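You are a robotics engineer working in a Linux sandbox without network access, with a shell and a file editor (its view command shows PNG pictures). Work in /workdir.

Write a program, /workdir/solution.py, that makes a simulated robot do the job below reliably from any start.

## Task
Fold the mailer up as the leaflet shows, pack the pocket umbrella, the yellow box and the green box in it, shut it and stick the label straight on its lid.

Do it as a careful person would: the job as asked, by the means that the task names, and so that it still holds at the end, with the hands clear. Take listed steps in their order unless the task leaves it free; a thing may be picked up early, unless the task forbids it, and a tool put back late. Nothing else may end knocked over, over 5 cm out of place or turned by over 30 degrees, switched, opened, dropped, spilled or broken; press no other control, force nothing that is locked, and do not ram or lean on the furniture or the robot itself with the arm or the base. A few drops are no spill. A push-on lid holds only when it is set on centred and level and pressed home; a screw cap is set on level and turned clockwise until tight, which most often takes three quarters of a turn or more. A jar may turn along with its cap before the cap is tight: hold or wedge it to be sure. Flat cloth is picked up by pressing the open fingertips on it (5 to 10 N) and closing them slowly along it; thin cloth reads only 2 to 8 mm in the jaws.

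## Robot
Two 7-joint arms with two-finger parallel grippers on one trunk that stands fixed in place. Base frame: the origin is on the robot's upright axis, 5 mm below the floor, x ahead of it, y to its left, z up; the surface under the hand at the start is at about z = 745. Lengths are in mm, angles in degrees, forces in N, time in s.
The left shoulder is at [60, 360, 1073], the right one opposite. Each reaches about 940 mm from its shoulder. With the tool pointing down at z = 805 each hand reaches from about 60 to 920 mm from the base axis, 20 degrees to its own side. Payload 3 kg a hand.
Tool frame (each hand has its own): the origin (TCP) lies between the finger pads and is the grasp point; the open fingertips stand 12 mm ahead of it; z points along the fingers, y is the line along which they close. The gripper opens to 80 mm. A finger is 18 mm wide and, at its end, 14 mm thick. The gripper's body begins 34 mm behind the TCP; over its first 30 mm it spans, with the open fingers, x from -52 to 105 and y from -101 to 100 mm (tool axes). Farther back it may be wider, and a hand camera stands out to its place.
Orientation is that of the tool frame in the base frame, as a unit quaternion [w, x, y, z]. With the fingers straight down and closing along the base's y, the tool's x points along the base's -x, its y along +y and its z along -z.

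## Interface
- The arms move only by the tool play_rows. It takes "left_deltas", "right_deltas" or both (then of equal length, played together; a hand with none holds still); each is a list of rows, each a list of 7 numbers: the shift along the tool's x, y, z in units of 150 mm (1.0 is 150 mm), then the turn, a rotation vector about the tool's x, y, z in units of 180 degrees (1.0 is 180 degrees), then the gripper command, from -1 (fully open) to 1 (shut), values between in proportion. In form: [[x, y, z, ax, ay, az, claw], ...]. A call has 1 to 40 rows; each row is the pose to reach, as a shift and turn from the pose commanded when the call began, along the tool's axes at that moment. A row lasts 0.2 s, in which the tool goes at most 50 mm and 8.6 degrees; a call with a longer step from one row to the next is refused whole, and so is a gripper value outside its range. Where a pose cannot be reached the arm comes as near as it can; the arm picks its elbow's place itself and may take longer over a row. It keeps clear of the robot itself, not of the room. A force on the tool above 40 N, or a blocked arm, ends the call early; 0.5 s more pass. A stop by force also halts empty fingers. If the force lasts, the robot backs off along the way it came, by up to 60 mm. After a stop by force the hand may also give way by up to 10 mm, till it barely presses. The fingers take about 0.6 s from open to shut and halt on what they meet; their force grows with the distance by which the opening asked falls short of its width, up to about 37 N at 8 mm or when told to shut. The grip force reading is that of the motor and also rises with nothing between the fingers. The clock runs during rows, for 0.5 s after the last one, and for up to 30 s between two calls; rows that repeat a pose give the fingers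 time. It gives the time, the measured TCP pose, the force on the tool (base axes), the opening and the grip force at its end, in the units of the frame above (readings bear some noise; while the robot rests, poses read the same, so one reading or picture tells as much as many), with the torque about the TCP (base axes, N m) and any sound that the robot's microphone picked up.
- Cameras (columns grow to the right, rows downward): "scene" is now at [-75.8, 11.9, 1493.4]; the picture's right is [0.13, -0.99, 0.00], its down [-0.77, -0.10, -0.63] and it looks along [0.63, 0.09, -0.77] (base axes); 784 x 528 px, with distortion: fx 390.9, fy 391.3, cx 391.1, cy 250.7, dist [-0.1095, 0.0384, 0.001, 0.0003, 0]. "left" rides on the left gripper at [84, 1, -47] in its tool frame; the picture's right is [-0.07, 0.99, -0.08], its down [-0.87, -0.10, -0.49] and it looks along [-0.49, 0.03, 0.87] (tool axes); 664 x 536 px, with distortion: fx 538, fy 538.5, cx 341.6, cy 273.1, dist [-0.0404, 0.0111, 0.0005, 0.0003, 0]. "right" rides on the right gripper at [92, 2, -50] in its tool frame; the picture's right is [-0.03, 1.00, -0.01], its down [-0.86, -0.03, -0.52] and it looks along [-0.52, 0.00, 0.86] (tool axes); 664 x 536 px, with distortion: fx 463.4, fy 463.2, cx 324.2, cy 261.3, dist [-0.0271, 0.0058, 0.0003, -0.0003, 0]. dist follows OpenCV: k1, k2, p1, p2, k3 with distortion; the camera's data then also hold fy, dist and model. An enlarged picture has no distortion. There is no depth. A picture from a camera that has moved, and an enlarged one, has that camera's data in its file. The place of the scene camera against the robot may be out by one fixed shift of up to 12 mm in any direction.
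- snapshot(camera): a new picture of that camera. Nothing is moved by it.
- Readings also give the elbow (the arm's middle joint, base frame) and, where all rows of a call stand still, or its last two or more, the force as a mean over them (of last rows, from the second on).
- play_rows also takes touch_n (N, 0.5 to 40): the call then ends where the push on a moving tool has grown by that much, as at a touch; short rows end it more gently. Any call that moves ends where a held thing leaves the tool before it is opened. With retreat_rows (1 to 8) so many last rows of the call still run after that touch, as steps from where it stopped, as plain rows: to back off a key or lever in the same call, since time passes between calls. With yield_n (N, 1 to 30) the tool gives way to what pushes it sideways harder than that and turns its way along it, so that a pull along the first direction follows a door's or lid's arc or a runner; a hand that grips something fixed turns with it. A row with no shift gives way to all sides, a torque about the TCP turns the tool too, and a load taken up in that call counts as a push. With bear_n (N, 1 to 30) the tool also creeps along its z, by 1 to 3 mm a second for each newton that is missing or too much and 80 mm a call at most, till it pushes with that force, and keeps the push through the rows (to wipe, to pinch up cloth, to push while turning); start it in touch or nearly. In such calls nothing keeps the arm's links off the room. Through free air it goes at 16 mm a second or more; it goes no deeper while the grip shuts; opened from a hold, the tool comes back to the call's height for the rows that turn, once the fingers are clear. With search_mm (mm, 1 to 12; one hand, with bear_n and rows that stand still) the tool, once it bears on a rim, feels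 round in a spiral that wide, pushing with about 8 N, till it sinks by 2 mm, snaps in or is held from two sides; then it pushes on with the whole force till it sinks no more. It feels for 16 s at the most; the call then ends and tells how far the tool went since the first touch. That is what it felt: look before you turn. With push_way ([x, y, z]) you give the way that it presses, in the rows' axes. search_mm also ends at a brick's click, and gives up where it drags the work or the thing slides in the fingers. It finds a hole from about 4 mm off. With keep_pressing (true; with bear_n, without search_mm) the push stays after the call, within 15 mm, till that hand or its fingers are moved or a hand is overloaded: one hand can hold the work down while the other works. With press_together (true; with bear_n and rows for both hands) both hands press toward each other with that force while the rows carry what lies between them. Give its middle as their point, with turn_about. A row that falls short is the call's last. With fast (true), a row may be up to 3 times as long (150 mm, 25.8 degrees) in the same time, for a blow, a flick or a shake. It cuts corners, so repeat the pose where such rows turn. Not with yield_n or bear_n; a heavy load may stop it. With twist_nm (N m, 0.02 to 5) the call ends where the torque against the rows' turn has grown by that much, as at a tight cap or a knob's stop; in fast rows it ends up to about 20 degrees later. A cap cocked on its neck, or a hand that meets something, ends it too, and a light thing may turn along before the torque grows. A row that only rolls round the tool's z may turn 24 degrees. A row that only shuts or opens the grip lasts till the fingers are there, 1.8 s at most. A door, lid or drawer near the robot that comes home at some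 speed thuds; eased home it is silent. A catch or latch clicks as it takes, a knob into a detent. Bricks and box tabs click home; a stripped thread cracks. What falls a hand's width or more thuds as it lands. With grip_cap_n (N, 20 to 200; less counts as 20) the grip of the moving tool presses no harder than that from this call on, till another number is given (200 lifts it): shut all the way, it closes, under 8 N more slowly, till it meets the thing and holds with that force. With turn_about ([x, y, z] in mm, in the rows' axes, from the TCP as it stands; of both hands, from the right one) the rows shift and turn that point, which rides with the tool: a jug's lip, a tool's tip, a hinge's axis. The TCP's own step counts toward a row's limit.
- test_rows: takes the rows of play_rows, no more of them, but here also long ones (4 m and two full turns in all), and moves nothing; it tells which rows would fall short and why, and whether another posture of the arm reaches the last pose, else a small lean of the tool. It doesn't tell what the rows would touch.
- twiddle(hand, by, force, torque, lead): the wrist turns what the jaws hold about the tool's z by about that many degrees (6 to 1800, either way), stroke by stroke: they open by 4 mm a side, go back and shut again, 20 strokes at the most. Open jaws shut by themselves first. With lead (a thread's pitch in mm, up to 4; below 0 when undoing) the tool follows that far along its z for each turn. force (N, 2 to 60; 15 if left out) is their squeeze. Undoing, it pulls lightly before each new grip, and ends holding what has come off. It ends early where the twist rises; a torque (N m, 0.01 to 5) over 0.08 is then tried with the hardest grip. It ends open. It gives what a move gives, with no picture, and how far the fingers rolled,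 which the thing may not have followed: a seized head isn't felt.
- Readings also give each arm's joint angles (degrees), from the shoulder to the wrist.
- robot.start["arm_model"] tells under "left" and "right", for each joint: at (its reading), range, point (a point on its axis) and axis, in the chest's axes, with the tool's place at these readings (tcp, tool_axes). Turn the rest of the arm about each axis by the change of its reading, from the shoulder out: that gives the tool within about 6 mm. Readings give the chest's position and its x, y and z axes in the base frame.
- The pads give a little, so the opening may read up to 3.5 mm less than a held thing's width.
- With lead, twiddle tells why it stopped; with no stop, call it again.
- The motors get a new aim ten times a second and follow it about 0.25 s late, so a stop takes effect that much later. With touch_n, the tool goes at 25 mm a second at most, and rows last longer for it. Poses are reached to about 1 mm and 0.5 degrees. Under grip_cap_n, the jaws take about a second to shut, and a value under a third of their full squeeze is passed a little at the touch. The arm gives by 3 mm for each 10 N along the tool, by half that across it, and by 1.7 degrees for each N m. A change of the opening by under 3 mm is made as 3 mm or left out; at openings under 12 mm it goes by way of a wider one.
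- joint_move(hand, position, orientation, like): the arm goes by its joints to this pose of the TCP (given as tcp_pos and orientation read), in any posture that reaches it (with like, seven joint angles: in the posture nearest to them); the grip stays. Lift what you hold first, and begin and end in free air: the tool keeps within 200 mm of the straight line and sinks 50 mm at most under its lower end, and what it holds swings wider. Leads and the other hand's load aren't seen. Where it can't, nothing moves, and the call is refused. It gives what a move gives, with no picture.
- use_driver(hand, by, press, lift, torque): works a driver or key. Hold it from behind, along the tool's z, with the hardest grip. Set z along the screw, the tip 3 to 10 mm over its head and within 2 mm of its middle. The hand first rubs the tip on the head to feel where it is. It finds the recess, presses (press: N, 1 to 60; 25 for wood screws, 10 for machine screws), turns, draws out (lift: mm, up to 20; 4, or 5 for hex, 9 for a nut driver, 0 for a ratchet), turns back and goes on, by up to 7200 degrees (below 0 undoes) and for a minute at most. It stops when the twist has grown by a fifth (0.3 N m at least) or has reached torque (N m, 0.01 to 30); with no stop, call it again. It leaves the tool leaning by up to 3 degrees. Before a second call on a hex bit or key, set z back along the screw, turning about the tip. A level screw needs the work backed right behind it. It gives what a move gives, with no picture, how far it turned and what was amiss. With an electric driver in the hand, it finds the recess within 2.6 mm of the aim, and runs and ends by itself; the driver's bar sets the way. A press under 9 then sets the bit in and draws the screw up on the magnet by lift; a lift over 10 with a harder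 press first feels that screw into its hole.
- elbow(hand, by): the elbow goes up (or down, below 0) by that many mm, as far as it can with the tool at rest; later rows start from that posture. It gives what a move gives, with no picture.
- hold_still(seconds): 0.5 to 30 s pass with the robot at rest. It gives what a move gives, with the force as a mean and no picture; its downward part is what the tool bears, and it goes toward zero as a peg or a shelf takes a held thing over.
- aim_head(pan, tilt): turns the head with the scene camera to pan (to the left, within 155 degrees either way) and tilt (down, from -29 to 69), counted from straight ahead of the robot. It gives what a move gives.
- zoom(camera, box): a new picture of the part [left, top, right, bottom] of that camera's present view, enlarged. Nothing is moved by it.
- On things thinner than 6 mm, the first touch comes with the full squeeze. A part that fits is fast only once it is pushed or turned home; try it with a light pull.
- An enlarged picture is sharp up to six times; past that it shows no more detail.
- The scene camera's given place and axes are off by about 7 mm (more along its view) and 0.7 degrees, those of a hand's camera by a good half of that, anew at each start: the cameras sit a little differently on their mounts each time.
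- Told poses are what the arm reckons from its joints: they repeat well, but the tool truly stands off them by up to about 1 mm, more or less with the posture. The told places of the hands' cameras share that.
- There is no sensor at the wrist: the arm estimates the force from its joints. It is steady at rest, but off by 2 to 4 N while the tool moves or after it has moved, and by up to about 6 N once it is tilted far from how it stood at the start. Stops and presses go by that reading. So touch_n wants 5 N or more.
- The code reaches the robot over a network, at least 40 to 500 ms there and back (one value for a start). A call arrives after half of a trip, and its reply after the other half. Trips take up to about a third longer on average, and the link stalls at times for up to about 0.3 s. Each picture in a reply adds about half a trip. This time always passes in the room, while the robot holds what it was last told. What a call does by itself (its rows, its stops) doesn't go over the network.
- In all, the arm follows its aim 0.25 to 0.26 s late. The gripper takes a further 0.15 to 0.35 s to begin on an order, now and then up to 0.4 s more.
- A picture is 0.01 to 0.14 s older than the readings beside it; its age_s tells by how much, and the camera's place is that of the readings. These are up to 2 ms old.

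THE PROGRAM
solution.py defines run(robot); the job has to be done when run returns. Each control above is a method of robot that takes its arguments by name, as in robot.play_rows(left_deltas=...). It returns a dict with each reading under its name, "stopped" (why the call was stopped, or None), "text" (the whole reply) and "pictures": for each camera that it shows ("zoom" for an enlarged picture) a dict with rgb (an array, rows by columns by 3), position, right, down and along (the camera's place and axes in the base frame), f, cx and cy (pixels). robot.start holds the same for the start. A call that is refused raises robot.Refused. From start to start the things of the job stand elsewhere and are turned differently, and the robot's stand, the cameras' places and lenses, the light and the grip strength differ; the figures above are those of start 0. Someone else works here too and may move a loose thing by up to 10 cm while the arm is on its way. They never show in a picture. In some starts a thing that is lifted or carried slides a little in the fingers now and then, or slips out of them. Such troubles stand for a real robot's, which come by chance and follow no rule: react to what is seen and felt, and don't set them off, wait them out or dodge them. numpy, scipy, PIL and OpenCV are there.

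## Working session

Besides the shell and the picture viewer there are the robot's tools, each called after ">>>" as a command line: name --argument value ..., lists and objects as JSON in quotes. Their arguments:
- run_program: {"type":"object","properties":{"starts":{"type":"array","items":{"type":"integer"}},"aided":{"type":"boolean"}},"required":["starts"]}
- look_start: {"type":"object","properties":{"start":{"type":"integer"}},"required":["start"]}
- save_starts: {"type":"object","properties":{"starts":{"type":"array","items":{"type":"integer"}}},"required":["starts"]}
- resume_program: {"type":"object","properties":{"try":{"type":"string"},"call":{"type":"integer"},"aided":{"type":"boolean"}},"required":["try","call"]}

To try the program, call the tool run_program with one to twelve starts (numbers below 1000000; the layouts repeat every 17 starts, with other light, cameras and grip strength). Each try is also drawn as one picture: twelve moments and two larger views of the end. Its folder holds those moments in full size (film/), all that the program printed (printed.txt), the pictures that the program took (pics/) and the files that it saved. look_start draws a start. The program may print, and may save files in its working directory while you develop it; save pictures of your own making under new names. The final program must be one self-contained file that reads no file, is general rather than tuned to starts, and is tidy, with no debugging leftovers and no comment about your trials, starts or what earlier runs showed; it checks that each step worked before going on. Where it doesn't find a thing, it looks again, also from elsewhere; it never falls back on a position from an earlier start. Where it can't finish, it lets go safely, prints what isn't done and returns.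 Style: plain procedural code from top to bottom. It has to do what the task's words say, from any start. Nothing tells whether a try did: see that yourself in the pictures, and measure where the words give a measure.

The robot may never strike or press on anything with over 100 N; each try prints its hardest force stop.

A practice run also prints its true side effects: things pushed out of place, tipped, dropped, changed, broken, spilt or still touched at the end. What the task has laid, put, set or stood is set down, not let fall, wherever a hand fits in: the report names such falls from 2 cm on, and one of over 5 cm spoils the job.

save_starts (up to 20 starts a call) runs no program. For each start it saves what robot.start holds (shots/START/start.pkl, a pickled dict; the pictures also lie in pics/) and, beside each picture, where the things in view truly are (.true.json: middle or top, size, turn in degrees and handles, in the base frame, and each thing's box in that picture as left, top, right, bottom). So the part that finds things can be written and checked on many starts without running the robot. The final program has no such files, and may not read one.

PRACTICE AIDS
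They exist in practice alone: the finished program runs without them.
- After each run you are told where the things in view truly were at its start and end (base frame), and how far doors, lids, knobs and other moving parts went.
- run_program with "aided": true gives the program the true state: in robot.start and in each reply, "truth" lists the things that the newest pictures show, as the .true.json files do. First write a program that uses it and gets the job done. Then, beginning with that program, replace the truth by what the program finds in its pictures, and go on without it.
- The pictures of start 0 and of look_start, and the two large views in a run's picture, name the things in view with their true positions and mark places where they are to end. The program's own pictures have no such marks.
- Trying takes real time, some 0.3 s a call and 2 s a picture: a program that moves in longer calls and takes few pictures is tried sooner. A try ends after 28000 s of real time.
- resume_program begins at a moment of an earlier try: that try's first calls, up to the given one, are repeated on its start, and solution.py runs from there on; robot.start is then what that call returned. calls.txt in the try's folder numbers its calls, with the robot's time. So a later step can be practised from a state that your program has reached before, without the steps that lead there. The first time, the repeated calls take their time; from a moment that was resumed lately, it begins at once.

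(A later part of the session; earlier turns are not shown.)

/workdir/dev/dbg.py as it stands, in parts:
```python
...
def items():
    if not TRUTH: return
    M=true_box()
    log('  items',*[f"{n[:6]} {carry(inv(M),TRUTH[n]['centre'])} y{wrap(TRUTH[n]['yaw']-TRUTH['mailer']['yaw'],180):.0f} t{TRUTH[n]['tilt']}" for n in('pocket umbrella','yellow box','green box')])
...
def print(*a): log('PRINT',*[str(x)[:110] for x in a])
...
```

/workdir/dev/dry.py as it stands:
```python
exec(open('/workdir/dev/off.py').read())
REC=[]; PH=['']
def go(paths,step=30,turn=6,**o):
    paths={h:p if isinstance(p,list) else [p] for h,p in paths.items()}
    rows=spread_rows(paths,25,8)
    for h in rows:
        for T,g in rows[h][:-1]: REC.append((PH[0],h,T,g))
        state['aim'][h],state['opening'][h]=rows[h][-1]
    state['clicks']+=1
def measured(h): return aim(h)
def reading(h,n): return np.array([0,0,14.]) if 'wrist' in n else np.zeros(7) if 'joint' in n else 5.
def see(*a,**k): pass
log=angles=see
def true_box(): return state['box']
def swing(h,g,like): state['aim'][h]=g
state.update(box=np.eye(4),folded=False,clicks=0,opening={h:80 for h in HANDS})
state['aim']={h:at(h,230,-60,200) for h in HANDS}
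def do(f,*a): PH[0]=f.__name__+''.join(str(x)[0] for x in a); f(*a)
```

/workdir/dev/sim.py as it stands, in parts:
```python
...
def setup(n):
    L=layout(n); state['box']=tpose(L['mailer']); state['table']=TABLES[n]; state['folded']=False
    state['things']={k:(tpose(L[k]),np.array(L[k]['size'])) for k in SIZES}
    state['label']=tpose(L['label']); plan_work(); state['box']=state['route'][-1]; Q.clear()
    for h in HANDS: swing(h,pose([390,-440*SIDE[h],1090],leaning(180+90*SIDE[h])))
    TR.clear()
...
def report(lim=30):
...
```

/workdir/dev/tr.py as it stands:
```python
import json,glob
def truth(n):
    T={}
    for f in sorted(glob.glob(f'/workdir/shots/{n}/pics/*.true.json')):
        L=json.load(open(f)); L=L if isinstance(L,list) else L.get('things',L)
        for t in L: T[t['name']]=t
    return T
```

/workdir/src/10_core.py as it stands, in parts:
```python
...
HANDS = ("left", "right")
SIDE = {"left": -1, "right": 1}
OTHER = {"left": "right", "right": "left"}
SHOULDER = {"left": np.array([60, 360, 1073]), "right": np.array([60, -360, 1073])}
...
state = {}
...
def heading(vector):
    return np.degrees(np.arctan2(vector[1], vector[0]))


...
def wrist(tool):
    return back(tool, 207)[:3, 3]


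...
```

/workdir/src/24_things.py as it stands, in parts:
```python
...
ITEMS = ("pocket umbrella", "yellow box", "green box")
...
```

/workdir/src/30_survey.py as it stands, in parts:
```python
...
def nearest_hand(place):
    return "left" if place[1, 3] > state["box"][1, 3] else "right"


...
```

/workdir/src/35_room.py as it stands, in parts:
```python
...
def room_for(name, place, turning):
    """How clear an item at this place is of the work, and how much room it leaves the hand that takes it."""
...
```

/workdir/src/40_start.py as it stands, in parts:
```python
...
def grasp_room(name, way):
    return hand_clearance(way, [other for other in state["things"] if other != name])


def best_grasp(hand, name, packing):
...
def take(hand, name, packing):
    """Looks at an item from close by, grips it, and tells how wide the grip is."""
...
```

```bash
cd /workdir; cat src/30_survey.py src/35_room.py
```

```text
# ---------------------------------------------------------------- looking round

def withdraw(*hands):
    """Takes hands up and out of the scene camera's view, into an easy posture."""
    for hand in hands:
        rise = state["table"][2, 3] + 200 - aim(hand)[2, 3]
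        if rise > 0:
            outward, lack = crowding(hand, aim(hand))
            go({hand: pose(rise * Z + min(lack, rise) * outward) @ aim(hand)}, 40)
    for hand in hands:
        rest = pose([390, -440 * SIDE[hand], 1090], leaning(180 + 90 * SIDE[hand]))
        if any(gap(aim(hand), rest) > 5):
            swing(hand, rest)


def let_go():
    """Sets down what the hands carry, opens them and takes them clear."""
    for hand in HANDS:
        width = reading(hand, "grip_width")
        settle(hand)
        if state["opening"][hand] == 0 and width > 20:
            go({hand: up(aim(hand), state["table"][2, 3] + 16 - aim(hand)[2, 3])}, 4, touch_n=8)
        jaws(hand, min(width + 15, 80))
        go({hand: back(aim(hand), 70)}, 15)
    withdraw(*HANDS)


def feel(hand, goal, force=6):
    """Goes down slowly till the fingers touch, and tells how far above the goal that was."""
    if not go({hand: up(goal, -25)}, 2, touch_n=force):
        raise Trouble(f"the {hand} hand felt nothing under it")
    return measured(hand)[2, 3] - goal[2, 3]


def find_blank():
    """Finds the flat blank anywhere on the table."""
    state["scene"] = look("scene")
    rough = search_blank(state["scene"], state["table"][2, 3])
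    return fit_mailer([look_at(carry(rough, BLANK_MIDDLE), 270)], rough, [20, 20, 0 if "tint" in state else 20, 0, 0, 5])[::2]


def calibrate():
    """Finds the blank and the table, and calibrates the cameras on the blank from several sides."""
    for head in (None, (0, 55), (20, 45), (-20, 45)):
        if head:
            state["robot"].aim_head(pan=head[0], tilt=head[1])
        blank, share = find_blank()
        if share > 0.45:
            break
    else:
        raise Trouble("the flat mailer was not found")
    middle = carry(blank, BLANK_MIDDLE)
    views, heights = [look_at(middle, 270)], []
    for hand, side in SIDE.items():
        for camera in 180 + side * np.array([120, 30, -60]):
            glide(hand, (pose(middle + [100 * cos(camera) - 40, 100 * sin(camera) - 60 * side, 280], leaning(camera)), 80))
            views.append(look(hand))
        blank = fit_cameras(views, blank, 15)
        spot = tip(leaning(180 + 45 * side), carry(blank, BLANK_MIDDLE) + [40, -40 * side, CARD])
        glide(hand, (up(spot, 28), 0))
        heights.append(blank[2, 3] + feel(hand, spot))
        withdraw(hand)
    blank[2, 3] = np.mean(heights)
    state["box"] = fit_cameras(views, blank, 0)
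    views = {camera: look(camera) for camera in state["mount"]}
    state["table"] = find_table(views["scene"], carry(state["box"], BLANK_MIDDLE))
    state["tint"] = {camera: table_tint(view) for camera, view in views.items()}


def nearest_hand(place):
    return "left" if place[1, 3] > state["box"][1, 3] else "right"


def find(name, hands=HANDS):
    """Finds a thing on the table with the scene camera or, failing that, with the hands' cameras."""
    found = fit_thing([look("scene")], name)
    if found:
        found = fit_thing([look_at(found[0][:3, 3] + 15 * Z, 130)], name, found[0][:3, 3])
    for aside in (None, 400, 200):
        for hand in hands:
            if not found:
                withdraw(hand)
                if aside:
                    glide(hand, state["table"] @ pose([300, -aside * SIDE[hand], 340], leaning(0)))
                found = fit_thing([look(hand)], name) or fit_thing([look("scene")], name)
                withdraw(hand)
    if not found:
        raise Trouble(f"the {name} was not found")
    state["things"][name] = found
    return found


def inspect(folds, loose, slip=10):
    """Measures loose folds while a hand holds the front wall, and how far the mailer has slipped along that wall."""
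    view = look_at(carry(state["box"], [0, 30, 80]), 260)
    frame, folds, share = fit_mailer([view], state["box"], np.array([1, 1, 0, 0, 0, 0.3]) * slip, folds, loose)
    keep('inspect', [view]); log('insp', round(share, 2), flat_numbers(inv(state["box"]) @ frame)[[0, 1, 3]], flat_numbers(inv(true_box()) @ frame)[[0, 1, 3]] if TRUTH else '', [round(folds[name]) for name in loose])
    if share > 0.35:
        state["box"] = state["box"] @ pose((inv(state["box"]) @ frame)[0, 3] * X)
    return folds


def locate_mailer(folds, loose=()):
    """Measures where the folded mailer stands. Gives the angles of its folds and the items that show in it."""
    view = look_at(carry(state["box"], [0, 30, 80]), 210)
    frame, folds, share = fit_mailer([view], state["box"], [15, 15, 0, 0, 0, 5], folds, loose, (25, 14, 8, 4, 3))
    keep('locate', [view])
    if share < 0.3:
        raise Trouble("the mailer does not look as it should")
    state["box"] = frame
    check_box("locate", share, {name: folds[name] for name in loose})
    return folds, contents(view)


# ---------------------------------------------------------------- room to work in
# Zones are rectangles (left, right, near, far) of the mailer's frame that the card or the hands sweep low down.

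BLANK_ZONE = [(-229, 229, -62, 62), (-205, 205, -120, 120), (-142, 142, 120, 235), (-89, 89, 235, 292)]
CAGE_ZONE = BLANK_ZONE + [(-275, 275, -92, 92), (-193, 193, -180, 180)]
FOLD_ZONE = [(-274, 274, -180, 170), (-298, 298, -122, 40), (-395, 395, -45, 15)]
LID_ZONE = [(-255, 255, -80, 120), (-170, 170, -165, 240)]
TRAY_ZONE = [(-105, 105, -64, 64), (-142, 142, 55, 100)]
LOW_ZONE = [(-240, 240, -165, 200), (-370, 370, -38, 8)]

HAND_POINTS = np.array([(x, y, z) for x in (-22, 22) for y in range(-101, 102, 20) for z in (-36, -70)]
                       + [(x, y, z) for x, z in ((-52, -42), (-52, -80), (75, -34), (105, -34), (105, -64)) for y in (-20, 20)]
                       + [(x, side * y, z) for x in (-10, 10) for side in (-1, 1) for y, z in ((20, 12), (53, 12), (70, -25))])


def clearance(frames, zone, points):
    """How far the points stay outside a zone, for each of the zone's frames."""
    frames = np.reshape(frames, (-1, 4, 4))
    local = (points - frames[:, None, :3, 3]) @ frames[:, :3, :3]
    u, v = local[..., :1], local[..., 1:2]
    left, right, near, far = np.transpose(zone)
    return np.max([left - u, u - right, near - v, v - far], 0).min((1, 2))


def footprint(name):
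    """A thing's frame and its zone in it."""
    place, size = state["things"][name]
    if name == "label feeder":
        return state["label"], [(-61, 61, -22, 98), (-31, 31, -46, 0)]
    return place, [(-size[0] / 2 - 2, size[0] / 2 + 2, -size[1] / 2 - 3, size[1] / 2 + 3)]


def rim_of(name):
    frame, zone = footprint(name)
    return carry(frame, np.vstack([np.r_[along_outline(rectangle(*part), 15)[0], np.c_[rectangle(*part), np.zeros(4)]]
                                   for part in zone]))


def hand_clearance(poses, names):
    """How far a hand at these poses stays from these things, and from the tray once that is folded."""
    points = np.vstack([carry(tool, HAND_POINTS) for tool in poses])
    obstacles = [(*footprint(name), SIZES[name][2]) for name in names]
    if state["folded"]:
        obstacles.append((state["box"], TRAY_ZONE, WALL + LID))
    gaps = [50]
    for frame, zone, height in obstacles:
        low = points[points[:, 2] < state["table"][2, 3] + height + 8]
        if len(low):
            gaps.append(clearance(frame, zone, low)[0])
    return min(gaps)


def strain(hand, wrists):
    """How far wrist positions lie outside the range in which the arm works well."""
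    distance = norm(wrists - SHOULDER[hand], axis=-1)
    return np.maximum(400 - distance, 0) + 3 * np.maximum(distance - 750, 0)


def work_place(zone, turns, wrists):
    """The mailer's pose that keeps a zone off the feeder and suits both arms best."""
    table = state["table"]
    frames = np.array([flat_pose(*carry(table, [depth, aside, 0]), turn) for depth in range(90, 271, 10)
                       for aside in range(-200, 301, 10) for turn in turns])
    cost = (0.3 * abs(frames[:, 0, 3] - 520) + (frames[:, 1, 3] / 16) ** 2 + 100 * abs(frames[:, 0, 0])
            + 20 * np.maximum(10 - clearance(frames, zone, rim_of("label feeder")), 0))
    for hand in HANDS:
        points = (np.array(wrists) * [SIDE[hand], 1, 1]) @ frames[:, :3, :3].transpose(0, 2, 1) + frames[:, None, :3, 3]
        cost += strain(hand, points).max(1)
    return frames[cost.argmin()]


def blank_route():
    """Poses that turn the blank's lid away from the robot and leave its front edge just over the table's."""
    table, start = state["table"], inv(state["table"]) @ state["box"]
    corners = np.vstack([panel[3] for panel in PANELS.values()])
    first, turn = heading(start[:3, 0]), wrap(-90 - heading(start[:3, 0]))
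    asides = carry(start, BLANK_MIDDLE)[1], carry(inv(table), [table[0, 3] + 100, 70, 0])[1]
    deepest = [(corners @ start[0, :2]).max() + start[0, 3], *[np.clip(745 - table[0, 3], 320, 440)] * 2, 390]
    route = [state["box"]]
    for part in np.linspace(0, 1, int(abs(turn) / 5) + 4):
        turned = rot(Z, first + part * turn)
        depth = np.interp(part, [0, 0.2, 0.8, 1], deepest) if abs(turn) > 40 else np.interp(part, [0, 1], deepest[::3])
        place = [depth - (corners @ turned[0, :2]).max(), np.interp(part, [0, 1], asides) - turned[1] @ BLANK_MIDDLE, 0]
        frames = np.array([table @ pose(place + shift * Y, turned) for shift in range(0, 400, 3)])
        route.append(frames[np.argmax(clearance(frames, CAGE_ZONE, rim_of("label feeder")) > 15)])
    return [between(route[0], route[1], part) for part in (0, 0.25, 0.5, 0.75)] + route[1:]


def plan_work():
    state["route"] = blank_route()
    state["places"] = {"folding": work_place(FOLD_ZONE, (-100, -95, -90, -85), [(75, -62, 250), (390, -15, 200), (140, -100, 250)]),
                       "packing": work_place(LID_ZONE, (-90, -85), [(250, -50, 270), (300, 150, 230), (270, 210, 180), (0, -100, 270)])}


def room_for(name, place, turning):
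    """How clear an item at this place is of the work, and how much room it leaves the hand that takes it."""
    rim = carry(place @ inv(state["things"][name][0]), rim_of(name))
    gaps = [clearance(list(state["places"].values()), LOW_ZONE, rim).min(),
            clearance(*footprint("label feeder"), place[None, :3, 3])[0] - 115]
    if turning:
        gaps.append(clearance(state["route"], BLANK_ZONE, rim).min())
    return min(gaps + [clearance(*footprint(other), rim)[0] - 20 for other in state["things"] if other != name])


def parking_place(hand, name, turning):
    """The nearest place where the item is out of the way, and easy to take later."""
    place, size = state["things"][name]
    border = int(size[0] / 2) + 30
    spots = [carry(state["table"], [depth, side * aside, 0]) for side in (-1, 1) for aside in range(600 - border, 100, -20)
             for depth in range(border, (560 if aside > 330 + border else 440) - border, 20)]
    return min((pose(spot, place[:3, :3]) for spot in spots),
               key=lambda spot: 0.2 * gap(spot, place)[0] + 10 * max(25 - room_for(name, spot, turning), 0)
               + max(strain(taker, spot[:3, 3] + 230 * Z) for taker in (hand, nearest_hand(spot))))
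```

```bash
cd /workdir; cat src/50_fold.py
```

```text
# ---------------------------------------------------------------- folding the tray

CLEAR = 10


def at(hand, u, v, w, camera=270, out=0, rear=0):
    """A tool pose on the hand's own side of the mailer, given as for the right side."""
    side = SIDE[hand]
    return state["box"] @ pose([side * u, v, w], leaning(270 + side * (camera - 270), side * out, rear))


def ready(hand, camera, path=None):
    """Brings a hand beside the mailer, its arm in a known posture, and on along a path through free air."""
    swing(hand, at(hand, 250, -30, 160, camera))
    swivelled = abs(reading(hand, "joint angles")[2]) > 12
    if path:
        glide(hand, path)
        if swivelled:
            log('swivel', hand, reading(hand, "joint angles"))
            raise_elbow(hand)


def stroke(hand, keys):
    """Waypoints from rows of u, v, w, camera, out, rear, opening."""
    return [(at(hand, *key[:6]), key[6]) for key in keys]


def rolled(angle):
    """The bottom panel turned up about the back crease."""
    return about([0, HALF_DEPTH, 1.5], -X, angle)


def on_front_wall(front, roll=0):
    """The right hand's first pinch on the front wall, in the mailer's frame."""
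    return rolled(roll) @ about([0, -HALF_DEPTH, 1.5], -X, front) @ pose([75, -HALF_DEPTH - 44, 1.5], axes(Y, X))


def under_edge(roll, steep, depth, opening):
    """The right hand's lower finger as a ramp, reaching by a depth under the blank's front edge."""
    edge = carry(rolled(roll), [75, -119, 0])
    return state["box"] @ tip(rot(-X, steep) @ axes(Y, X), edge, opening / 2, 0, 12 - depth), opening


def raise_walls():
    """Lifts the blank by its front edge and rolls it over the back crease, then turns the front wall up."""
    box = state["box"]
    under = [under_edge(*key) for key in [(0, 74, 14, 80), (2, 70, 15, 80), (5, 62, 16, 80), (10, 53, 18, 80), (15, 53, 18, 60)]
             + [(roll, min(36 + roll, 60), 18, 40) for roll in range(20, 56, 5)]]
    before = pose(-11 * box[:3, 1]) @ under[0][0]
    holding = [box @ tip(leaning(270, 0, 22), [-45, 102, w], 0, -8) for w in (120, 20, -2)]
    swing("right", up(before, 90), -90)
    glide("left", [(holding[0], 80), holding[1]])
    move("left", holding[2], 4)
    bear("left", 14)
    glide("right", (up(before, 25), 80))
    move("right", [before] + under[:4], 5, 3)
    see('ramp', box)
    move("right", under[4:], 10)
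    move("right", (box @ on_front_wall(0, 60), 10), 6)
    pinch("right", "front wall")
    move("right", [box @ on_front_wall(0, angle) for angle in (65, 70, 75)], 15)
    glide("left", [back(aim("left"), 50), at("left", 230, 120, 130, 270, 15, 20), at("left", 300, 60, 150, 240, 25)])
    near, far = np.clip(430 - box[0, 3], [-130, 0], [0, 90])
    move("right", [box @ pose([0, near + (roll - 127) / 5, CLEAR]) @ on_front_wall(0, roll) for roll in range(82, 128, 5)], 15)
    check_pinch()
    move("right", [box @ pose([0, np.interp(roll, [-35, 55, 127], [far, 0, near]), CLEAR])
                   @ on_front_wall(max(55 - roll, 0), max(roll, 0)) for roll in range(120, -36, -5)], 20)
    check_pinch()
    state["box"] = box @ pose(far * Y)


def pinch(hand, panel):
    if not 1 < jaws(hand, 0, grip_cap_n=200) < 6:
        raise Trouble(f"the {panel} is not in the {hand} hand")


def set_down(hand, grasp):
    """Lowers the mailer by touch, since it may have slid in the fingers."""
    go({hand: grasp}, 3, 1, touch_n=8)
    log('insp down', gap(measured(hand), grasp))


def slide_to(hand, place):
    """Draws the mailer over the table by the wall that the hand holds."""
    grasp = inv(state["box"]) @ aim(hand)
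    move(hand, [between(state["box"], place, part) @ grasp for part in (0.25, 0.5, 0.75, 1)], 15, 3)
    state["box"] = place
    raise_elbow(hand)


BACK_EAR = [(150, 66, 26, 180, 42, 5, 80), (153, 56, 28, 180, 42, 5, 64), (154, 30, 41, 183, 39, 1, 59),
            (141, 14, 48, 187, 37, -4, 55), (119, 9, 52, 190, 34, -8, 50), (108, 23, 52, 218, 30, -7, 36),
            (91, 44, 48, 245, 25, -6, 22), (77, 58, 42, 265, 22, -5, 14)]
FRONT_EAR = [(140, -128, 0), (146, -94, 0), (137, -71, 0), (113, -57, 5), (91, -57, 12), (77, -64, 16), (67, -75, 18)]


def fold_ears(hand):
    sweep = stroke(hand, BACK_EAR)
    ready(hand, 220, [(at(hand, 215, 66, 110, 180, 42, 5), 80), at(hand, 180, 66, 50, 180, 42, 5)])
    move(hand, sweep[:1], 12)
    move(hand, sweep[1:5], 10)
    move(hand, sweep[5:], 10)
    glide(hand, stroke(hand, [(88, 30, 75, 265, 24, -5, 14), (120, 0, 115, 280, 22, 0, 14), (140, -128, 100, 350, 5, 0, 60)]))
    move(hand, [at(hand, u, v, 44, 350, lean) for u, v, lean in FRONT_EAR], 12)
    glide(hand, [at(hand, 80, -62, 100, 350, 20), at(hand, 150, -62, 130, 330, 8)])


def tip_up(holder, edge, folds):
    """Tips the mailer up about the edge on which the holder's side rests. Tells whether its other end really rose."""
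    side = SIDE[holder]
    tipped = state["box"] @ about([side * edge, 0, 0], side * Y, np.degrees(48 / (edge + 225)))
    go({holder: tipped @ inv(state["box"]) @ aim(holder)}, 10, 2)
    view = look_at(carry(tipped, [0, 30, 80]), 260)
    seen = fit_mailer([view], tipped, [5, 0, 5, 5, 4, 0], folds, list(WALLS_UP), (25, 14, 8, 4))[0]
    rise = carry(inv(state["box"]) @ seen, [-225 * side, -15, 0])[2]
    keep('tipped', [view]); log('insp tipped', round(rise), TRUTH['mailer']['tilt'] if TRUTH else '')
    return rise > 32


def outer_finger(hand, u, w, lean, opening):
    """The waypoint that puts the front edge of the outer finger's pad at (u, w)."""
    half = opening / 2
    return at(hand, u - half * cos(lean) + 12 * sin(lean), -15, w + half * sin(lean) + 12 * cos(lean), 270, lean), opening


def inner_finger(hand, u, w, lean, opening, thickness=0):
    """The waypoint that puts a front edge of the inner finger at (u, w)."""
    span = opening + thickness
    return outer_finger(hand, u + span * cos(lean), w - span * sin(lean), lean, opening)


def on_door(angle, radius):
    return HALF_WIDTH + radius * cos(angle) + 1.5 * sin(angle), 1.5 + radius * sin(angle) - 1.5 * cos(angle)


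def lift_door(hand, edge, folds):
    """Gets a finger under a side's end while the mailer is tipped, and bends that side up."""
    holder = OTHER[hand]
    level = aim(holder)
    ready(hand, 270, [outer_finger(hand, 255, 90, 45, 80), outer_finger(hand, 250, 60, 45, 80)])
    move(hand, outer_finger(hand, 250, 20, 45, 80), 10)
    if not tip_up(holder, edge, folds):
        set_down(holder, level)
        glide(hand, outer_finger(hand, 255, 90, 45, 80))
        return
    move(hand, outer_finger(hand, 208, 20, 45, 80), 10)
    set_down(holder, level)
    move(hand, [outer_finger(hand, *on_door(angle, 104), 45, 80) for angle in range(15, 81, 8)], 12)
    glide(hand, [outer_finger(hand, *on_door(angle, radius), 45, 80) for angle, radius in ((60, 104), (40, 104), (15, 150))])


def crease_door(hand, edge, folds):
    """Creases a side's outer wall, so that it stands off the table."""
    door = hand + " outer wall"
    for attempt in range(3):
        lift_door(hand, edge, folds)
        if inspect({**folds, door: 25}, ["back wall", door])[door] > 15:
            return
    raise Trouble(f"the {door} could not be lifted")


def take_front_wall(hand, lean):
    grasp = at(hand, 75, -HALF_DEPTH - 1.5, 45.5 + lean / 6, 360, lean, -2)
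    ready(hand, 360, [(back(grasp, 80), 24), back(grasp, 40)])
    move(hand, grasp, 12)
    pinch(hand, "front wall")


def leave_front_wall(hand):
    go({hand: measured(hand)})
    jaws(hand, 24)
    glide(hand, [back(aim(hand), 70), at(hand, 230, -50, 140, 330, 20)])


def hold_ears(hand):
    """Drags the back ear forward with the palm till it lies on both ears, which keeps the two walls up."""
    press = [back(at(hand, u, v, w, 375, -0.26 * lean, 0.97 * lean), -34) for u, v, w, lean in
             ((123, -2, 77, 0), (123, -2, 65, 1.5), (122.5, -19, 61.5, 1.5), (122, -30, 58, 1.5),
              (121, -40, 55, 1.7), (120, -52, 53.5, 1.8), (120, -61, 53.5, 1.8), (119, -61, 49, 2.5))]
    glide(hand, [(up(press[0], 70), 0), press[0]], 15)
    move(hand, press, 4)
    see('straddle', state["box"])


def stand_walls():
    folds = {**EARS_IN, "right outer wall": 25}
    for attempt in range(3):
        ready("left", 360)
        inspect(folds, ["back wall"])
        hold_ears("left")
        if inspect({**folds, "back wall": 85}, ["back wall"], 0)["back wall"] > 85 - 2 * attempt:
            return
        glide("left", up(aim("left"), 90), 15)
    raise Trouble("the back wall does not stay up")


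def on_top(angle, radius):
    return HALF_WIDTH - radius * sin(angle) + 1.5 * cos(angle), 1.5 + WALL + radius * cos(angle) + 1.5 * sin(angle)


def roll_side(hand):
    """Raises the outer wall and rolls the inner wall over the ears, between the open fingers."""
    ready(hand, 270, [inner_finger(hand, 230, w, 30, 16, 12) for w in (130, 65)])
    move(hand, [inner_finger(hand, 230, 32, 30, 16, 12)]
         + [inner_finger(hand, *on_door(angle, np.interp(angle, [40, 80], [112, 82])), np.clip(angle, 30, 45), min(angle, 46), 12)
            for angle in (16, *range(30, 91, 10))], 10)
    move(hand, [inner_finger(hand, *on_top(angle, 25), 45, 46, 12) for angle in (15, 30, 45)]
         + [inner_finger(hand, *on_top(angle, 18), 45, 46) for angle in (60, 72)], 4)
    see('roll')
    move(hand, [inner_finger(hand, 71, 68, 40, 46), inner_finger(hand, 60, 52, 25, 52), inner_finger(hand, 60, 34, 10, 48),
                inner_finger(hand, 68, 22, -3, 40)], 5, 3)
    see('roll')
    move(hand, [inner_finger(hand, 80, 23, 1, 27), inner_finger(hand, 85, 23, 2, 27)], 3, 2)
    see('roll')


def lock_side(hand):
    """Squeezes the rolled wall, and presses it down with the palm, till its tabs click."""
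    clicks = state["clicks"]
    for attempt in range(2):
        jaws(hand, 0, grip_cap_n=20)
        see('shut', state["box"])
        for lean in (5, -3, 6, -4, 7, -4):
            if reading(hand, "grip_width") < 11:
                break
            go({hand: at(hand, 99.5, -15, 33, 270, lean)}, 2, 2)
            see('rock', state["box"])
        go({hand: [at(hand, 99.5, -15, 30), at(hand, 99.5, -15, 19)]}, 2, 2)
        see('lock', state["box"])
        go({hand: at(hand, 99.5, -15, 28)}, 3)
        jaws(hand, 14)
        go({hand: at(hand, 99.5, -15, 17)}, 2)
        see('lock', state["box"])
        go({hand: at(hand, 99.5, -15, 30)}, 5)
        if state["clicks"] > clicks:
            break
    else:
        raise Trouble("the tabs did not click")
    jaws(hand, 30)
    glide(hand, [at(hand, 99, -15, 100), at(hand, 200, -30, 150, 290, 20)])


def hand_over(hand, lean):
    take_front_wall(hand, lean)
    leave_front_wall(OTHER[hand])


def fold_all_ears():
    slide_to("right", state["places"]["folding"])
    set_down("right", up(aim("right"), -CLEAR))
    inspect(WALLS_UP, ["back wall"])
    fold_ears("left")
    hand_over("left", 32)
    fold_ears("right")
    see('ears', state["box"])


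def fold_right_side():
    crease_door("right", 225, EARS_IN)
    hand_over("right", 6)
    stand_walls()
    leave_front_wall("right")
    keep('upright', [look_at(carry(state["box"], [0, 30, 80]), 260)])
    roll_side("right")
    lock_side("right")
    glide("left", [up(aim("left"), 70), at("left", 200, -40, 140, 290, 20)])


def fold_left_side():
    take_front_wall("right", 40)
    grasp = aim("right")
    crease_door("left", HALF_WIDTH, RIGHT_SIDE_UP)
    if gap(aim("right"), grasp)[0] > 3:
        jaws("right", 12)
        move("right", grasp, 3)
        pinch("right", "front wall")
    roll_side("left")
    lock_side("left")
    slide_to("right", state["places"]["packing"])
    leave_front_wall("right")
    state["folded"] = True
```

```bash
cd /workdir; cat src/70_shut.py src/80_label.py; cat dev/t58.py; cat dev/lg
```

```text
# ---------------------------------------------------------------- shutting the lid

def lid_frame(angle):
    """On the lid's crease: x along it, y out of the lid's outer face, z along the lid."""
    return state["box"] @ pose([0, HALF_DEPTH, WALL + 1.5], rot(X, angle))


def wing_frame(hand, angle, lid):
    return lid_frame(lid) @ pose([SIDE[hand] * WING_HINGE, 0, 0], rot(Z, -SIDE[hand] * angle))


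def flap_frame(angle, lid):
    return lid_frame(lid) @ pose([0, 0, LID], rot(X, angle))


def on_wing(hand, angle, lid):
    side = SIDE[hand]
    return wing_frame(hand, angle, lid) @ pose([side * 44, 0, 66], leaning(270 + side * 90, side * 52))


def on_flap(angle, lid):
    return flap_frame(angle, lid) @ pose([70, 0, 39], leaning(180, 60))


def crease_flap(lid):
    take_front_wall("left", 40)
    grasp = on_flap(0, lid)
    ready("right", 220, [(at("right", 260, 40, 260, 180, 45), 40), back(grasp, 90), back(grasp, 40)])
    move("right", grasp, 12)
    jaws("right", 0, grip_cap_n=200)
    move("right", [on_flap(*key) for key in np.linspace((0, lid), (115, lid), 24)])
    move("right", [on_flap(angle, lid) for angle in range(110, 59, -5)])
    jaws("right", 30)
    glide("right", [back(aim("right"), 60), at("right", 260, 20, 230, 220, 20)])
    leave_front_wall("left")


def crease_wings(lid):
    for hand in HANDS:
        ready(hand, 360)
    both({hand: [(back(on_wing(hand, 0, lid), 90), 40), back(on_wing(hand, 0, lid), 45)] for hand in HANDS}, 30)
    both({hand: on_wing(hand, 0, lid) for hand in HANDS}, 12)
    both({hand: (aim(hand), 0) for hand in HANDS})
    keys = [(0, 0, lid), (35, 35, -27), (120, 35, -27), (47, 47, -27), (47, 120, -27), (35, 35, -27)]
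    for first, second in zip(keys, keys[1:]):
        both({hand: [on_wing(hand, key[index], key[2]) for key in np.linspace(first, second, 13)[1:]]
              for index, hand in enumerate(HANDS)}, 20, 8)
    both({hand: (aim(hand), 60) for hand in HANDS})
    both({hand: [up(back(aim(hand), 35), 20), at(hand, 230, 0, 190, 300, 20)] for hand in HANDS})


def round_wing(hand, lid, slope, along=73, slant=27, out=0, behind=0):
    """The shut fingers behind the lid and the palm on the wing's corner, slanting so that it holds the tray back."""
    side = SIDE[hand]
    fingers = np.array([-side * cos(20) * cos(slant), cos(20) * sin(slant), -sin(20)])
    place = carry(lid_frame(lid), [side * (92 + out), 1.5 + behind, along])
    return tip(lid_frame(slope)[:3, :3] @ axes(fingers, Z), place, -13 * side, -9, -5), 0


def drawn(waypoint, distance):
    return back(waypoint[0], distance), waypoint[1]


def lower_by_wings(lid):
    """Folds the wings in and creases the lid so far down that it keeps them inside the walls."""
    for hand in HANDS:
        ready(hand, 240)
    both({hand: [at(hand, 220, 90, 190, 220, 35), round_wing(hand, lid, lid + 6, out=60, behind=30)] for hand in HANDS})
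    both({hand: round_wing(hand, lid, lid + 6, behind=12) for hand in HANDS}, 8)
    see('fork', state['box'])
    keys = [*np.linspace((lid, lid + 6), (14, 20), 6), (22, 20, 67), (30, 19, 63), (37, 15, 62, 24), (42, 12, 62, 10),
            (48, 15, 62, -3), (58, 20, 62, -3), (68, 25, 62, -3), (75, 30, 62, -3)]
    both({hand: [round_wing(hand, *key) for key in keys] for hand in HANDS}, 10)
    see('lower', state["box"])
    both({hand: [round_wing(hand, 58, 20, 62, -3), round_wing(hand, 30, 15, 62, -3), at(hand, 220, 50, 170, 240, 35)]
          for hand in HANDS})


def round_hinge(lid, clear=0):
    """One fingertip on the lid and the other behind the back wall."""
    front = carry(inv(state["box"]) @ lid_frame(lid), [-35, 1.5, 62])
    rear = np.array([-35, HALF_DEPTH + 1.5 + clear, 45])
    fingers = cos(30) * unit(np.cross(rear - front, X)) + sin(30) * X
    return state["box"] @ tip(axes(fingers, -X), (front + rear) / 2, 0, 8), min(norm(rear - front), 80)


def before_flap(flap, lid, radius=36, clear=0):
    place = carry(flap_frame(flap, lid), [-25, 1.5 + clear, radius])
    return tip(state["box"][:3, :3] @ leaning(270, 0, -20), place, 0, -8), 50


def tuck_flap(lid):
    """Guides the flap behind the front wall and presses the lid down. Tells whether it went all the way."""
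    ready("left", 300)
    ready("right", 270)
    glide("left", [at("left", 150, 70, 200, 330, 20), drawn(round_hinge(lid, 10), 40)])
    move("left", [round_hinge(lid, 10), round_hinge(57)], 6)
    glide("right", [at("right", 120, -70, 200, 290, 20), before_flap(55, 56, 36, 50)])
    move("right", [before_flap(flap, 57) for flap in range(50, 116, 5)], 6)
    see('tuck')
    keys = ((113, 60, 36), (111, 64, 35), (108, 68, 32), (104, 72, 28), (100, 76, 22))
    both({"left": [round_hinge(key[1]) for key in keys], "right": [before_flap(*key) for key in keys]}, 4)
    see('tuck')
    glide("right", [before_flap(100, 76, 18, 20), at("right", 40, -85, 110, 290, 15, -12)])
    move("left", [round_hinge(lid) for lid in (80, 84, 88)], 4)
    glide("right", (at("right", 30, -50, 95, 310, 25, -10), 20))
    go({"right": at("right", 30, -50, 66, 310, 25, -10)}, 5, touch_n=20)
    home = (inv(state["box"]) @ measured("right"))[2, 3] < 80
    glide("right", [up(aim("right"), 40), at("right", 230, -60, 150, 270)])
    glide("left", [back(aim("left"), 60), at("left", 230, 0, 150, 330)])
    return home


def lid_angle(folds):
    folds = locate_mailer({**TRAY, **folds}, ["lid"])[0]
    return folds["lid"] + folds["back wall"] - 90


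def shut():
    creased = {"flap": 57, "left wing": 50, "right wing": 50}
    withdraw(*HANDS)
    lid = lid_angle({"lid": -25})
    crease_flap(lid)
    crease_wings(lid)
    withdraw(*HANDS)
    lower_by_wings(lid_angle({**creased, "lid": lid}))
    withdraw(*HANDS)
    for attempt in range(3):
        home = tuck_flap(lid_angle({**SHUT, "lid": 45, "flap": 57}))
        withdraw(*HANDS)
        showing = locate_mailer(SHUT)[1]
        if home and not showing:
            return
    raise Trouble("the lid did not stay shut")


# ---------------------------------------------------------------- the label

LABEL_SPOT = pose([25, 0, 60])
# Rows of lean, out, height. The left hand reaches across the lid, so it has to stand steeper.
LAYING = {"right": [(52, 5, 32), (52, 10, 23), (52, 13, 15), (52, 40, 17), (52, 75, 60)],
          "left": [(39, -2, 35), (34, 6, 24), (29, 11, 15), (29, 40, 17), (29, 75, 60)]}


def on_label(hand, lean, out=16, height=0):
    """The pinch on the label's free corner from the hand's own side, in the label's frame."""
    return tip(leaning(270, SIDE[hand] * lean), np.array([SIDE[hand] * out, -38, height]))


def peel_label():
    """Lifts the label off the feeder, and tells with which hand."""
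    withdraw(*HANDS)
    feeder = find("label feeder")
    views = [look_at(feeder[0][:3, 3] + 60 * Z, 130)]
    label = label_on_feeder(views, feeder)[0]
    hand = min(HANDS, key=lambda hand: strain(hand, wrist(label @ on_label(hand, 58))) - 20 * SIDE[hand])
    swing(hand, above(hand, label @ pose(-20 * Y, leaning(270)), 120))
    jaws(hand, 80)
    label, share = label_on_feeder(views + [look(hand)], feeder)
    check_label(label, share)
    if share < 0.3:
        raise Trouble("the label was not found on its feeder")
    grasp = label @ on_label(hand, 58)
    glide(hand, [(up(back(grasp, 45), 60), 30), back(grasp, 45) @ pose(-8 * SIDE[hand] * Y)])
    move(hand, grasp, 5)
    jaws(hand, 0, grip_cap_n=200)
    move(hand, up(grasp, 50), 4)
    move(hand, up(grasp, 100), 10)
    return hand


def fetch_label():
    """Brings the label over the lid. Tells which hand holds it, and how that hand is set off from its planned pinch."""
    for attempt in range(3):
        hand = peel_label()
        move(hand, [state["box"] @ LABEL_SPOT @ on_label(hand, 52, 5, height) for height in (110, 60)], 25)
        ready(OTHER[hand], 360, [(at(OTHER[hand], 85 - 25 * SIDE[hand], 0, 150, 360, 22), 80)])
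        planned = about(-38 * Y, X, 2) @ up(on_label(hand, 94), 2)
        view = look(OTHER[hand])
        label, share = fit_label([view], aim(hand) @ inv(planned), [5, 5, 0, 5])
        keep('held', [view]); log('held', round(share, 2), flat_numbers(planned @ inv(aim(hand)) @ label))
        if share > 0.3:
            return hand, inv(label @ planned) @ aim(hand)
    raise Trouble("the label did not come along")


def dab(hand, tool):
    move(hand, up(tool, 9))
    feel(hand, tool, 8)


def lay_label():
    """One hand lowers the label's edge on the lid, and the other pins it there while the first lets go."""
    hand, offset = fetch_label()
    other, side, spot = OTHER[hand], SIDE[hand], state["box"] @ LABEL_SPOT
    path = [spot @ on_label(hand, *key) @ offset for key in LAYING[hand]]
    pinning = spot @ tip(leaning(270 - 90 * side, 10 - 32 * side), np.array([-25 * side, 15, 0]), 0, 8)
    move(hand, path[:3], 3)
    glide(other, (up(pinning, 30), 0))
    dab(other, pinning)
    bear(other, 12)
    jaws(hand, 10)
    move(hand, path[3], 4)
    glide(hand, [path[4], at(hand, 230, -60, 170)])
    withdraw(hand)
    glide(other, [up(pinning, 30), at(other, 0, 0, 170, 360)])


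def label_on_lid():
    """The label's pose, seen from above by the left hand."""
    glide("left", (at("left", 0, 0, 170, 360), 80))
    view = look("left")
    label, share = fit_label([view], state["box"] @ LABEL_SPOT, [10, 10, 0, 5])
    keep('laid', [view]); check_label(label, share)
    if share < 0.5:
        raise Trouble("the label does not lie on the lid")
    return label


def press_label():
    withdraw("right")
    label = label_on_lid()
    jaws("left", 0)
    for u in (-20, 0, 20):
        for v in (0, -31, 31):
            dab("left", label @ tip(leaning(180), np.array([u, v, 0])))
            move("left", up(aim("left"), 12))
    skew = gap(label_on_lid(), state["box"])[1]
    withdraw(*HANDS)
    if skew > 5:
        raise Trouble(f"the label sits {skew:.0f} degrees askew")
exec(open('sim.py').read())
from multiprocessing import Pool
def job(n):
    out=[]; setup(n); B=state['route'][0]; tot=0
    for name in ITEMS:
        P,S=state['things'][name]
        for a,r in product(range(0,360,45),(55,85)):
            state['things'][name]=pose([r*cos(a),r*sin(a),0])@P,S; rim=rim_of(name); loc=carry(inv(state['table']),rim)
            if loc[:,0].min()<0 or abs(loc[:,1]).max()>600 or clearance(B,BLANK_ZONE,rim)[0]<0 or min(clearance(*footprint(o),rim)[0] for o in SIZES if o!=name)<0: continue
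            tot+=1
            h=nearest_hand(state['things'][name][0]); g={k:best_grasp(k,name,False) for k in HANDS}
            if g[h][0]>g[OTHER[h]][0]+45: h=OTHER[h]
            def d(k): 
                w=g[k][2]; return f"{k[0]} c{g[k][0]:.0f} room{grasp_room(name,w):.0f} tcp{norm((w[0][:3,3]-SHOULDER[k])[:2]):.0f} wr{norm(wrist(w[0])-SHOULDER[k]):.0f}"
            if g[h][0]>60 or h!=nearest_hand(state['things'][name][0]): out.append(f"  {name[:3]} {state['things'][name][0][:2,3].astype(int)} -> {d(h)} | {d(OTHER[h])}")
        state['things'][name]=P,S
    return n,tot,out
with Pool(2) as p:
    for n,tot,out in p.imap(job,range(17)): print(n,tot,len(out)); print(*out,sep='\n') if out else 0
#!/bin/bash
n=$1; [ -z "$n" ] && n=$(ls /workdir/runs | sort | tail -1 | cut -d_ -f1)
for d in /workdir/runs/$n*; do echo $d; cut -c1-${W:-330} $d/log.txt | grep -E "${G:-.}" | tail -${T:-400}; done
```

```bash
cd /workdir/dev; cat sim.py off.py | head -120; T=30 W=220 ./lg 137 | grep -A14 start214; python3 -c "
import pickle;print(pickle.load(open('/workdir/shots/0/start.pkl','rb'))['arm_model']['left']['range'])"
```

```text
# offline arm posture simulation of the src steps
exec(open('/workdir/dev/dry.py').read())
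Q={}; TR=[]
def swing(h,g,swivel=0):
    like=np.array([SIDE[h]*heading(g[:3,3]-SHOULDER[h]),0,0,140,swivel,40,-45-SIDE[h]*twist(h,g)-swivel])
    q,e=G.ik(h,g,like,80)
    for k in range(25): q,e=G.ik(h,g,q+0.3*(like-q),30)
    if h in Q:
        A=G.fk(h,Q[h])[0]
        for t in (.2,.4,.6,.8):
            p=Q[h]*(1-t)+q*t; TR.append(('swing'+h[0].upper(),{**Q,h:p},{k:0 for k in HANDS},state['box']))
    Q[h]=q; state['aim'][h]=g
def go(paths,step=30,turn=6,**o):
    paths={h:p if isinstance(p,list) else [p] for h,p in paths.items()}
    rows=spread_rows(paths,30,8); f=sys._getframe(1)
    while f.f_code.co_name in('move','glide','jaws','both'): f=f.f_back
    for i in range(len(next(iter(rows.values())))-1):
        E={h:0 for h in HANDS}
        for h in rows: Q[h],E[h]=G.ik(h,rows[h][i][0],Q[h],12)
        TR.append((f.f_code.co_name+''.join(h[0] for h in paths).upper(),dict(Q),E,state['box']))
    for h in rows: state['aim'][h],state['opening'][h]=rows[h][-1]
    state['clicks']+=1
    return 'touch' if o.get('touch_n') and f.f_code.co_name=='feel' else None
def raise_elbow(h):
    q=Q[h]
    for k in range(25): q,e=G.ik(h,aim(h),q-0.3*q[2]*np.eye(7)[2],30)
    Q[h]=q
keep=check_box=check_item=check_label=items=see
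TABLES=pickle.load(open('/workdir/dev/tables.pkl','rb'))
def setup(n):
    L=layout(n); state['box']=tpose(L['mailer']); state['table']=TABLES[n]; state['folded']=False
    state['things']={k:(tpose(L[k]),np.array(L[k]['size'])) for k in SIZES}
    state['label']=tpose(L['label']); plan_work(); state['box']=state['route'][-1]; Q.clear()
    for h in HANDS: swing(h,pose([390,-440*SIDE[h],1090],leaning(180+90*SIDE[h])))
    TR.clear()
def spheres(h,q):
    F,P,A=G.fk(h,q); w=P[4]; y=A[5]*SIDE[h]; z=A[4]*np.sign(A[4]@(w-P[3])); t=lambda d:F[:3,3]-d*F[:3,2]
    S=[(w+85*y,48),(w+90*y-60*z,40),(w+70*y-130*z,35),(w+30*y-190*z,50),(w-230*z,60),(w-300*z,60),(P[3]+50*A[3],62),(P[3]-50*A[3],62),(w,55),(t(240),48),(t(207),50),(t(160),46),(t(125),46)]
    return np.array([s[0] for s in S]),np.array([s[1] for s in S]),F
def armgap(Q):
    (a,r,F),(b,s,H)=spheres('left',Q['left']),spheres('right',Q['right']); d=norm(a[:,None]-b,axis=2)-r[:,None]-s
    hp=lambda T:carry(T,np.r_[HAND_POINTS,[(x,y,-100) for x in(-22,22) for y in(-101,-50,0,50,101)]])
    return d.min(),min((norm(hp(F)[:,None]-b,axis=2)-s).min(),(norm(hp(H)[:,None]-a,axis=2)-r).min())
def report(lim=30):
    out={}
    def bad(k,v,l):
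        if v<l: out[k]=int(min(v,out.get(k,999)))
    for name,Q,E,M in TR:
        a,b=armgap(Q); bad(name+' gap',a,lim); bad(name+' hgap',b,10)
        for h in HANDS:
            lo,hi=np.array(G.AM[h]['range']).T; m=np.minimum(Q[h]-lo,hi-Q[h])
            if h[0].upper() in name[-2:]: bad(f'{name} {h[0]}j{m.argmin()+1}',m.min(),6); bad(f'{name} {h[0]}err',-E[h],-2)
    return out
def locate_mailer(f,l=()):
    return {**f,'lid':-23},({} if f is SHUT else dict(IN))
def lid_angle(f): return 47 if f['lid']>30 else -23
IN={}; _pu,_pb=pack_umbrella,pack_box
def pack_umbrella(h): _pu(h); IN['pocket umbrella']=0
def pack_box(h,n,s): _pb(h,n,s); IN[n]=s
def find(n,h=0): return state['things'][n]
def fit_thing(v,n,e=None): return state['things'][n]
look=look_at=see; lies_there=lambda v,n:True
def label_on_feeder(v,f): return state['label'],1
def fit_label(v,f,fr): return f,1
def jaws(h,o,**k):
    state['opening'][h]=o; f=sys._getframe(1)
    if f.f_code.co_name=='take': l=f.f_locals; return state['things'][l['name']][1][0 if len(l['way'])>1 else 1]
    return 3
def whole(n):
    IN.clear(); setup(n); B=state['box']; state['box']=state['route'][0]; clear_room()
    for k in range(5):
        withdraw(*HANDS); r=blank_route(); push_blank(r); r=plan_stroke(r)[0]; state['box']=r[-1]
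        if gap(B,r[-1])[1]<3: break
    withdraw(*HANDS)
    for f in (raise_walls,fold_all_ears,fold_right_side,fold_left_side,pack,shut,lay_label,press_label): f()
def score():
    g=min(armgap(t[1])[0] for t in TR); lo,hi=np.array(G.AM['left']['range']).T
    m=np.min([np.minimum(t[1][h]-np.array(G.AM[h]['range'])[:,0],np.array(G.AM[h]['range'])[:,1]-t[1][h]) for t in TR for h in HANDS],0); e=max(max(t[2].values()) for t in TR)
    return g,m.min(),m.argmin()+1,e
def trial(f,M):
    state['box']=flat_pose(M[0],M[1],745,M[2]); Q.clear()
    for h in HANDS: swing(h,at(h,300,-30,200,270))
    TR.clear(); f(); g,m,j,e=score(); return f"{g:3.0f}/{m:2.0f}j{j}"+('E' if e>2 else ' ')
PL=[(490,0,-90),(530,0,-90),(573,0,-90),(520,90,-90),(496,200,-100)]
def trace(pat,every=3,lim=14):
    T=[t for t in TR if t[0].startswith(pat)]
    for t in T[::max(every,len(T)//lim)]:
        print(t[0],*[f"{t[1][h].astype(int)} {G.fk(h,t[1][h])[0][:3,3].astype(int)} e{t[2][h]:.0f}" for h in HANDS if h[0].upper() in t[0][-2:]],round(armgap(t[1])[0]))
def inspect(f,l,s=0): return {**f,'back wall':88}
check_pinch=see
def fit_mailer(v,f,*a): return f,{},1
left_behind=lambda n:False
_tf=tuck_flap
def tuck_flap(l): _tf(l); return True
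# load src for offline use, with geo as G
import sys,glob; sys.path.insert(0,'/workdir/dev')
import geo as G
for f in sorted(glob.glob('/workdir/src/*.py')): exec(open(f).read())
def check(hand,path,q=None):
    out=G.follow(hand,[p[0] if isinstance(p,tuple) else p for p in path],q); sh=np.array([60,-360*SIDE[hand],1073])
    d=[norm(G.fk(hand,q)[1][4]-sh) for q,e in out]
    return f"err {max(e for q,e in out):.0f} margin {min(G.margin(hand,q) for q,e in out):.0f} wrist {min(d):.0f}-{max(d):.0f} q0 {out[0][0]} q1 {out[-1][0]}"
import pickle,time,os
from tr import truth
from PIL import Image
state['mount']={c:np.eye(4) for c in('scene','left','right')}
NS=sorted(int(d) for d in os.listdir('/workdir/shots'))
def shot(n): s=pickle.load(open(f'/workdir/shots/{n}/start.pkl','rb')); return {c:view_of(p,c) for c,p in s['pictures'].items()}
_T={}
def layout(n):
    if n%17 not in _T:
        _T[n%17]={}
        for m in NS:
            if m%17==n%17: _T[n%17].update(truth(m))
    return _T[n%17]
def tpose(t): return flat_pose(*t['centre'][:2],t['foot_top_z'][0],t['yaw'])
def rgb(view):
    x=np.exp(view['tone'])-6; return np.ascontiguousarray((255*np.clip(x/np.percentile(x,99),0,1)**.8).astype('u1'))
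def tiles(ims,cols=4,w=400):
    ims=[cv2.resize(i,(w,int(i.shape[0]*w/i.shape[1])),interpolation=cv2.INTER_AREA) for i in ims]; h=max(i.shape[0] for i in ims)
/workdir/runs/137_start214
#29 cal [406.  46. -74.] 0 err [ 0.9 -0.6 -0.1  0.5]
[38 survey] again green box
EXC Refused('it found no way there; nothing moved') [('run', 1831), ('steps', 1808), ('clear_room', 1007), ('park', 989), ('take', 951), ('swing', 184), ('f', 1722), ('call', 68), ('_answer', 54)]
#52 pic 02exc  ('at', [-1, 1, -1], 0)
/workdir/runs/137_start215
<21 calibrate rj7=119> #29 cal [468. 166.  -2.] 0 err [0.5 0.4 0.6 0.1]
[44 survey] [72 clear_room] #76 blank [468. 166.  -2.] 0.93 err [0.7 0.5 0.6 0.1]
<79 push_blank lj4=173> <83 push_blank lj6=-29> <84 withdraw lj6=-33>  #84 withdraw l e[115.5   0.5] F[0 0 0] g0.0[  23   22  -24  133 -163  -32  102] out of reach ['left hand out of reach, approached as far as the arm c
#89 blank [378. 158. -61.] 0.87 err [0.3 0.4 0.6 0.3]
#102 blank [330. 125. -84.] 0.9 err [0.2 0.5 0.6 0.1]
[102 turn_blank] insp pinch [-74.   -0.3  15.4] [0.7 1.8 5.7] 2.8 [7, 118]
insp pinch [-74.7  -0.4  16.1] [-0.6 -0.6  1.6] 3.0 [85, 50]
[119 raise_walls] insp 0.6 [-0.1  0.2  0.6] [0.2 0.4 0.6] [50]
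<129 fold_ears lj4=170> [146 fold_all_ears] insp tipped 0.41 54 9
[[-164.0, 164.0], [-99.0, 99.0], [-164.0, 164.0], [6.0, 174.0], [-164.0, 164.0], [-33.0, 179.0], [-209.0, 119.0]]
```

```bash
cd /workdir/dev; cat > t59.py <<'E'
exec(open('sim.py').read())
def cross(h,tool): return SIDE[h]*heading(tool[:3,3]-SHOULDER[h])
for n in range(17):
    setup(n)
    for name in ITEMS:
        P,S=state['things'][name]
        if room_for(name,P,True)>=5: continue
        h=nearest_hand(P); state['box']=state['route'][0]; h=nearest_hand(P); g={k:best_grasp(k,name,False) for k in HANDS}
        sw=g[h][0]>g[OTHER[h]][0]+45
        if sw or g[h][0]>40: print(n,name,P[:2,3].astype(int),h,sw,{k:(round(g[k][0]),round(cross(k,g[k][2][0]))) for k in HANDS})
setup(10); state['box']=state['route'][0]
import json,glob
print({k:(v[0][:2,3].astype(int),round(heading(v[0][:3,0]))) for k,v in state['things'].items()})
P,S=state['things']['green box']; P=P.copy(); P[:2,3]=272,-314; state['things']['green box']=P,S
for k in HANDS:
    c,o,w=best_grasp(k,'green box',False); print(k,round(c),o,round(grasp_room('green box',w)),round(cross(k,w[0])),w[0][:3,2].round(2),heading(w[0][:3,0]),norm(wrist(w[0])-SHOULDER[k]))
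    TR.clear(); take(k,'green box',False); print(report())
E
python3 t59.py
```

```text
10 green box [ 302 -269] right True {'left': (24, 69), 'right': (164, 23)}
12 green box [ 447 -356] right False {'left': (52, 61), 'right': (53, 2)}
{'pocket umbrella': (array([410, 414]), -107), 'yellow box': (array([516, 348]), 144), 'green box': (array([ 302, -269]), -22), 'label feeder': (array([ 416, -346]), -113)}
left 10 69.0 9 73 [ 0.  0. -1.] 158.0 713.4570764944448
{}
right 207 69.0 9 12 [ 0.  0. -1.] 158.0 238.45544657231045
{'swingR hgap': -41, 'swingR gap': -17, 'takeR gap': -99, 'takeR hgap': -37, 'takeR rj4': 1, 'takeR rerr': -10, 'takeR rj3': 1, 'takeR rj7': 1}
```

```bash
cd /workdir; sed -n 36,54p runs/137_start214/calls.txt | cut -c1-260; ls runs/137_start214 runs/137_start214/pics | head -60; cat dev/e37.py
```

```text
36 76.3 s snapshot
37 77.0 s zoom
38 77.6 s zoom
39 82.7 s joint_move
40 84.6 s play_rows
41 84.9 s snapshot
42 85.5 s zoom
43 87.7 s play_rows
44 88.1 s snapshot
45 90.2 s play_rows
46 91.6 s joint_move
47 93.0 s play_rows
48 93.5 s snapshot
49 94.0 s zoom
50 95.3 s snapshot
51 95.8 s zoom
runs/137_start214:
01moved0.png
01moved0.view
02exc0.png
02exc0.view
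calls.txt
film
film.png
log.txt
pics
printed.txt
solution.py
survey.state

runs/137_start214/pics:
000_left.json
000_left.png
000_right.json
000_right.png
000_scene.json
000_scene.png
005_scene.json
005_scene.png
006_zoom.json
006_zoom.png
007_zoom.json
007_zoom.png
009_left.json
009_left.png
012_left.json
012_left.png
014_left.json
014_left.png
023_right.json
023_right.png
025_right.json
025_right.png
028_right.json
028_right.png
035_scene.json
035_scene.png
036_left.json
036_left.png
037_right.json
037_right.png
038_scene.json
038_scene.png
039_zoom.json
039_zoom.png
040_scene.json
040_scene.png
041_zoom.json
041_zoom.png
042_scene.json
042_scene.png
043_zoom.json
043_zoom.png
044_scene.json
044_scene.png
045_zoom.json
def run(robot):
    begin(robot); DBG.update(verbose=False,late=1)
    withdraw(*HANDS); calibrate()
    for name in SIZES:
        if name[0]!='g': find(name); check_item(name,[])
    state['things']['green box']=true_item('green box')
    feeder = state["things"]["label feeder"]
    state["label"] = label_on_feeder([look_at(feeder[0][:3, 3] + 60 * Z, 130)], feeder)[0]
    plan_work(); dump('survey'); DBG.update(verbose=True)
    park('pocket umbrella',True)
    clear_room()
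```

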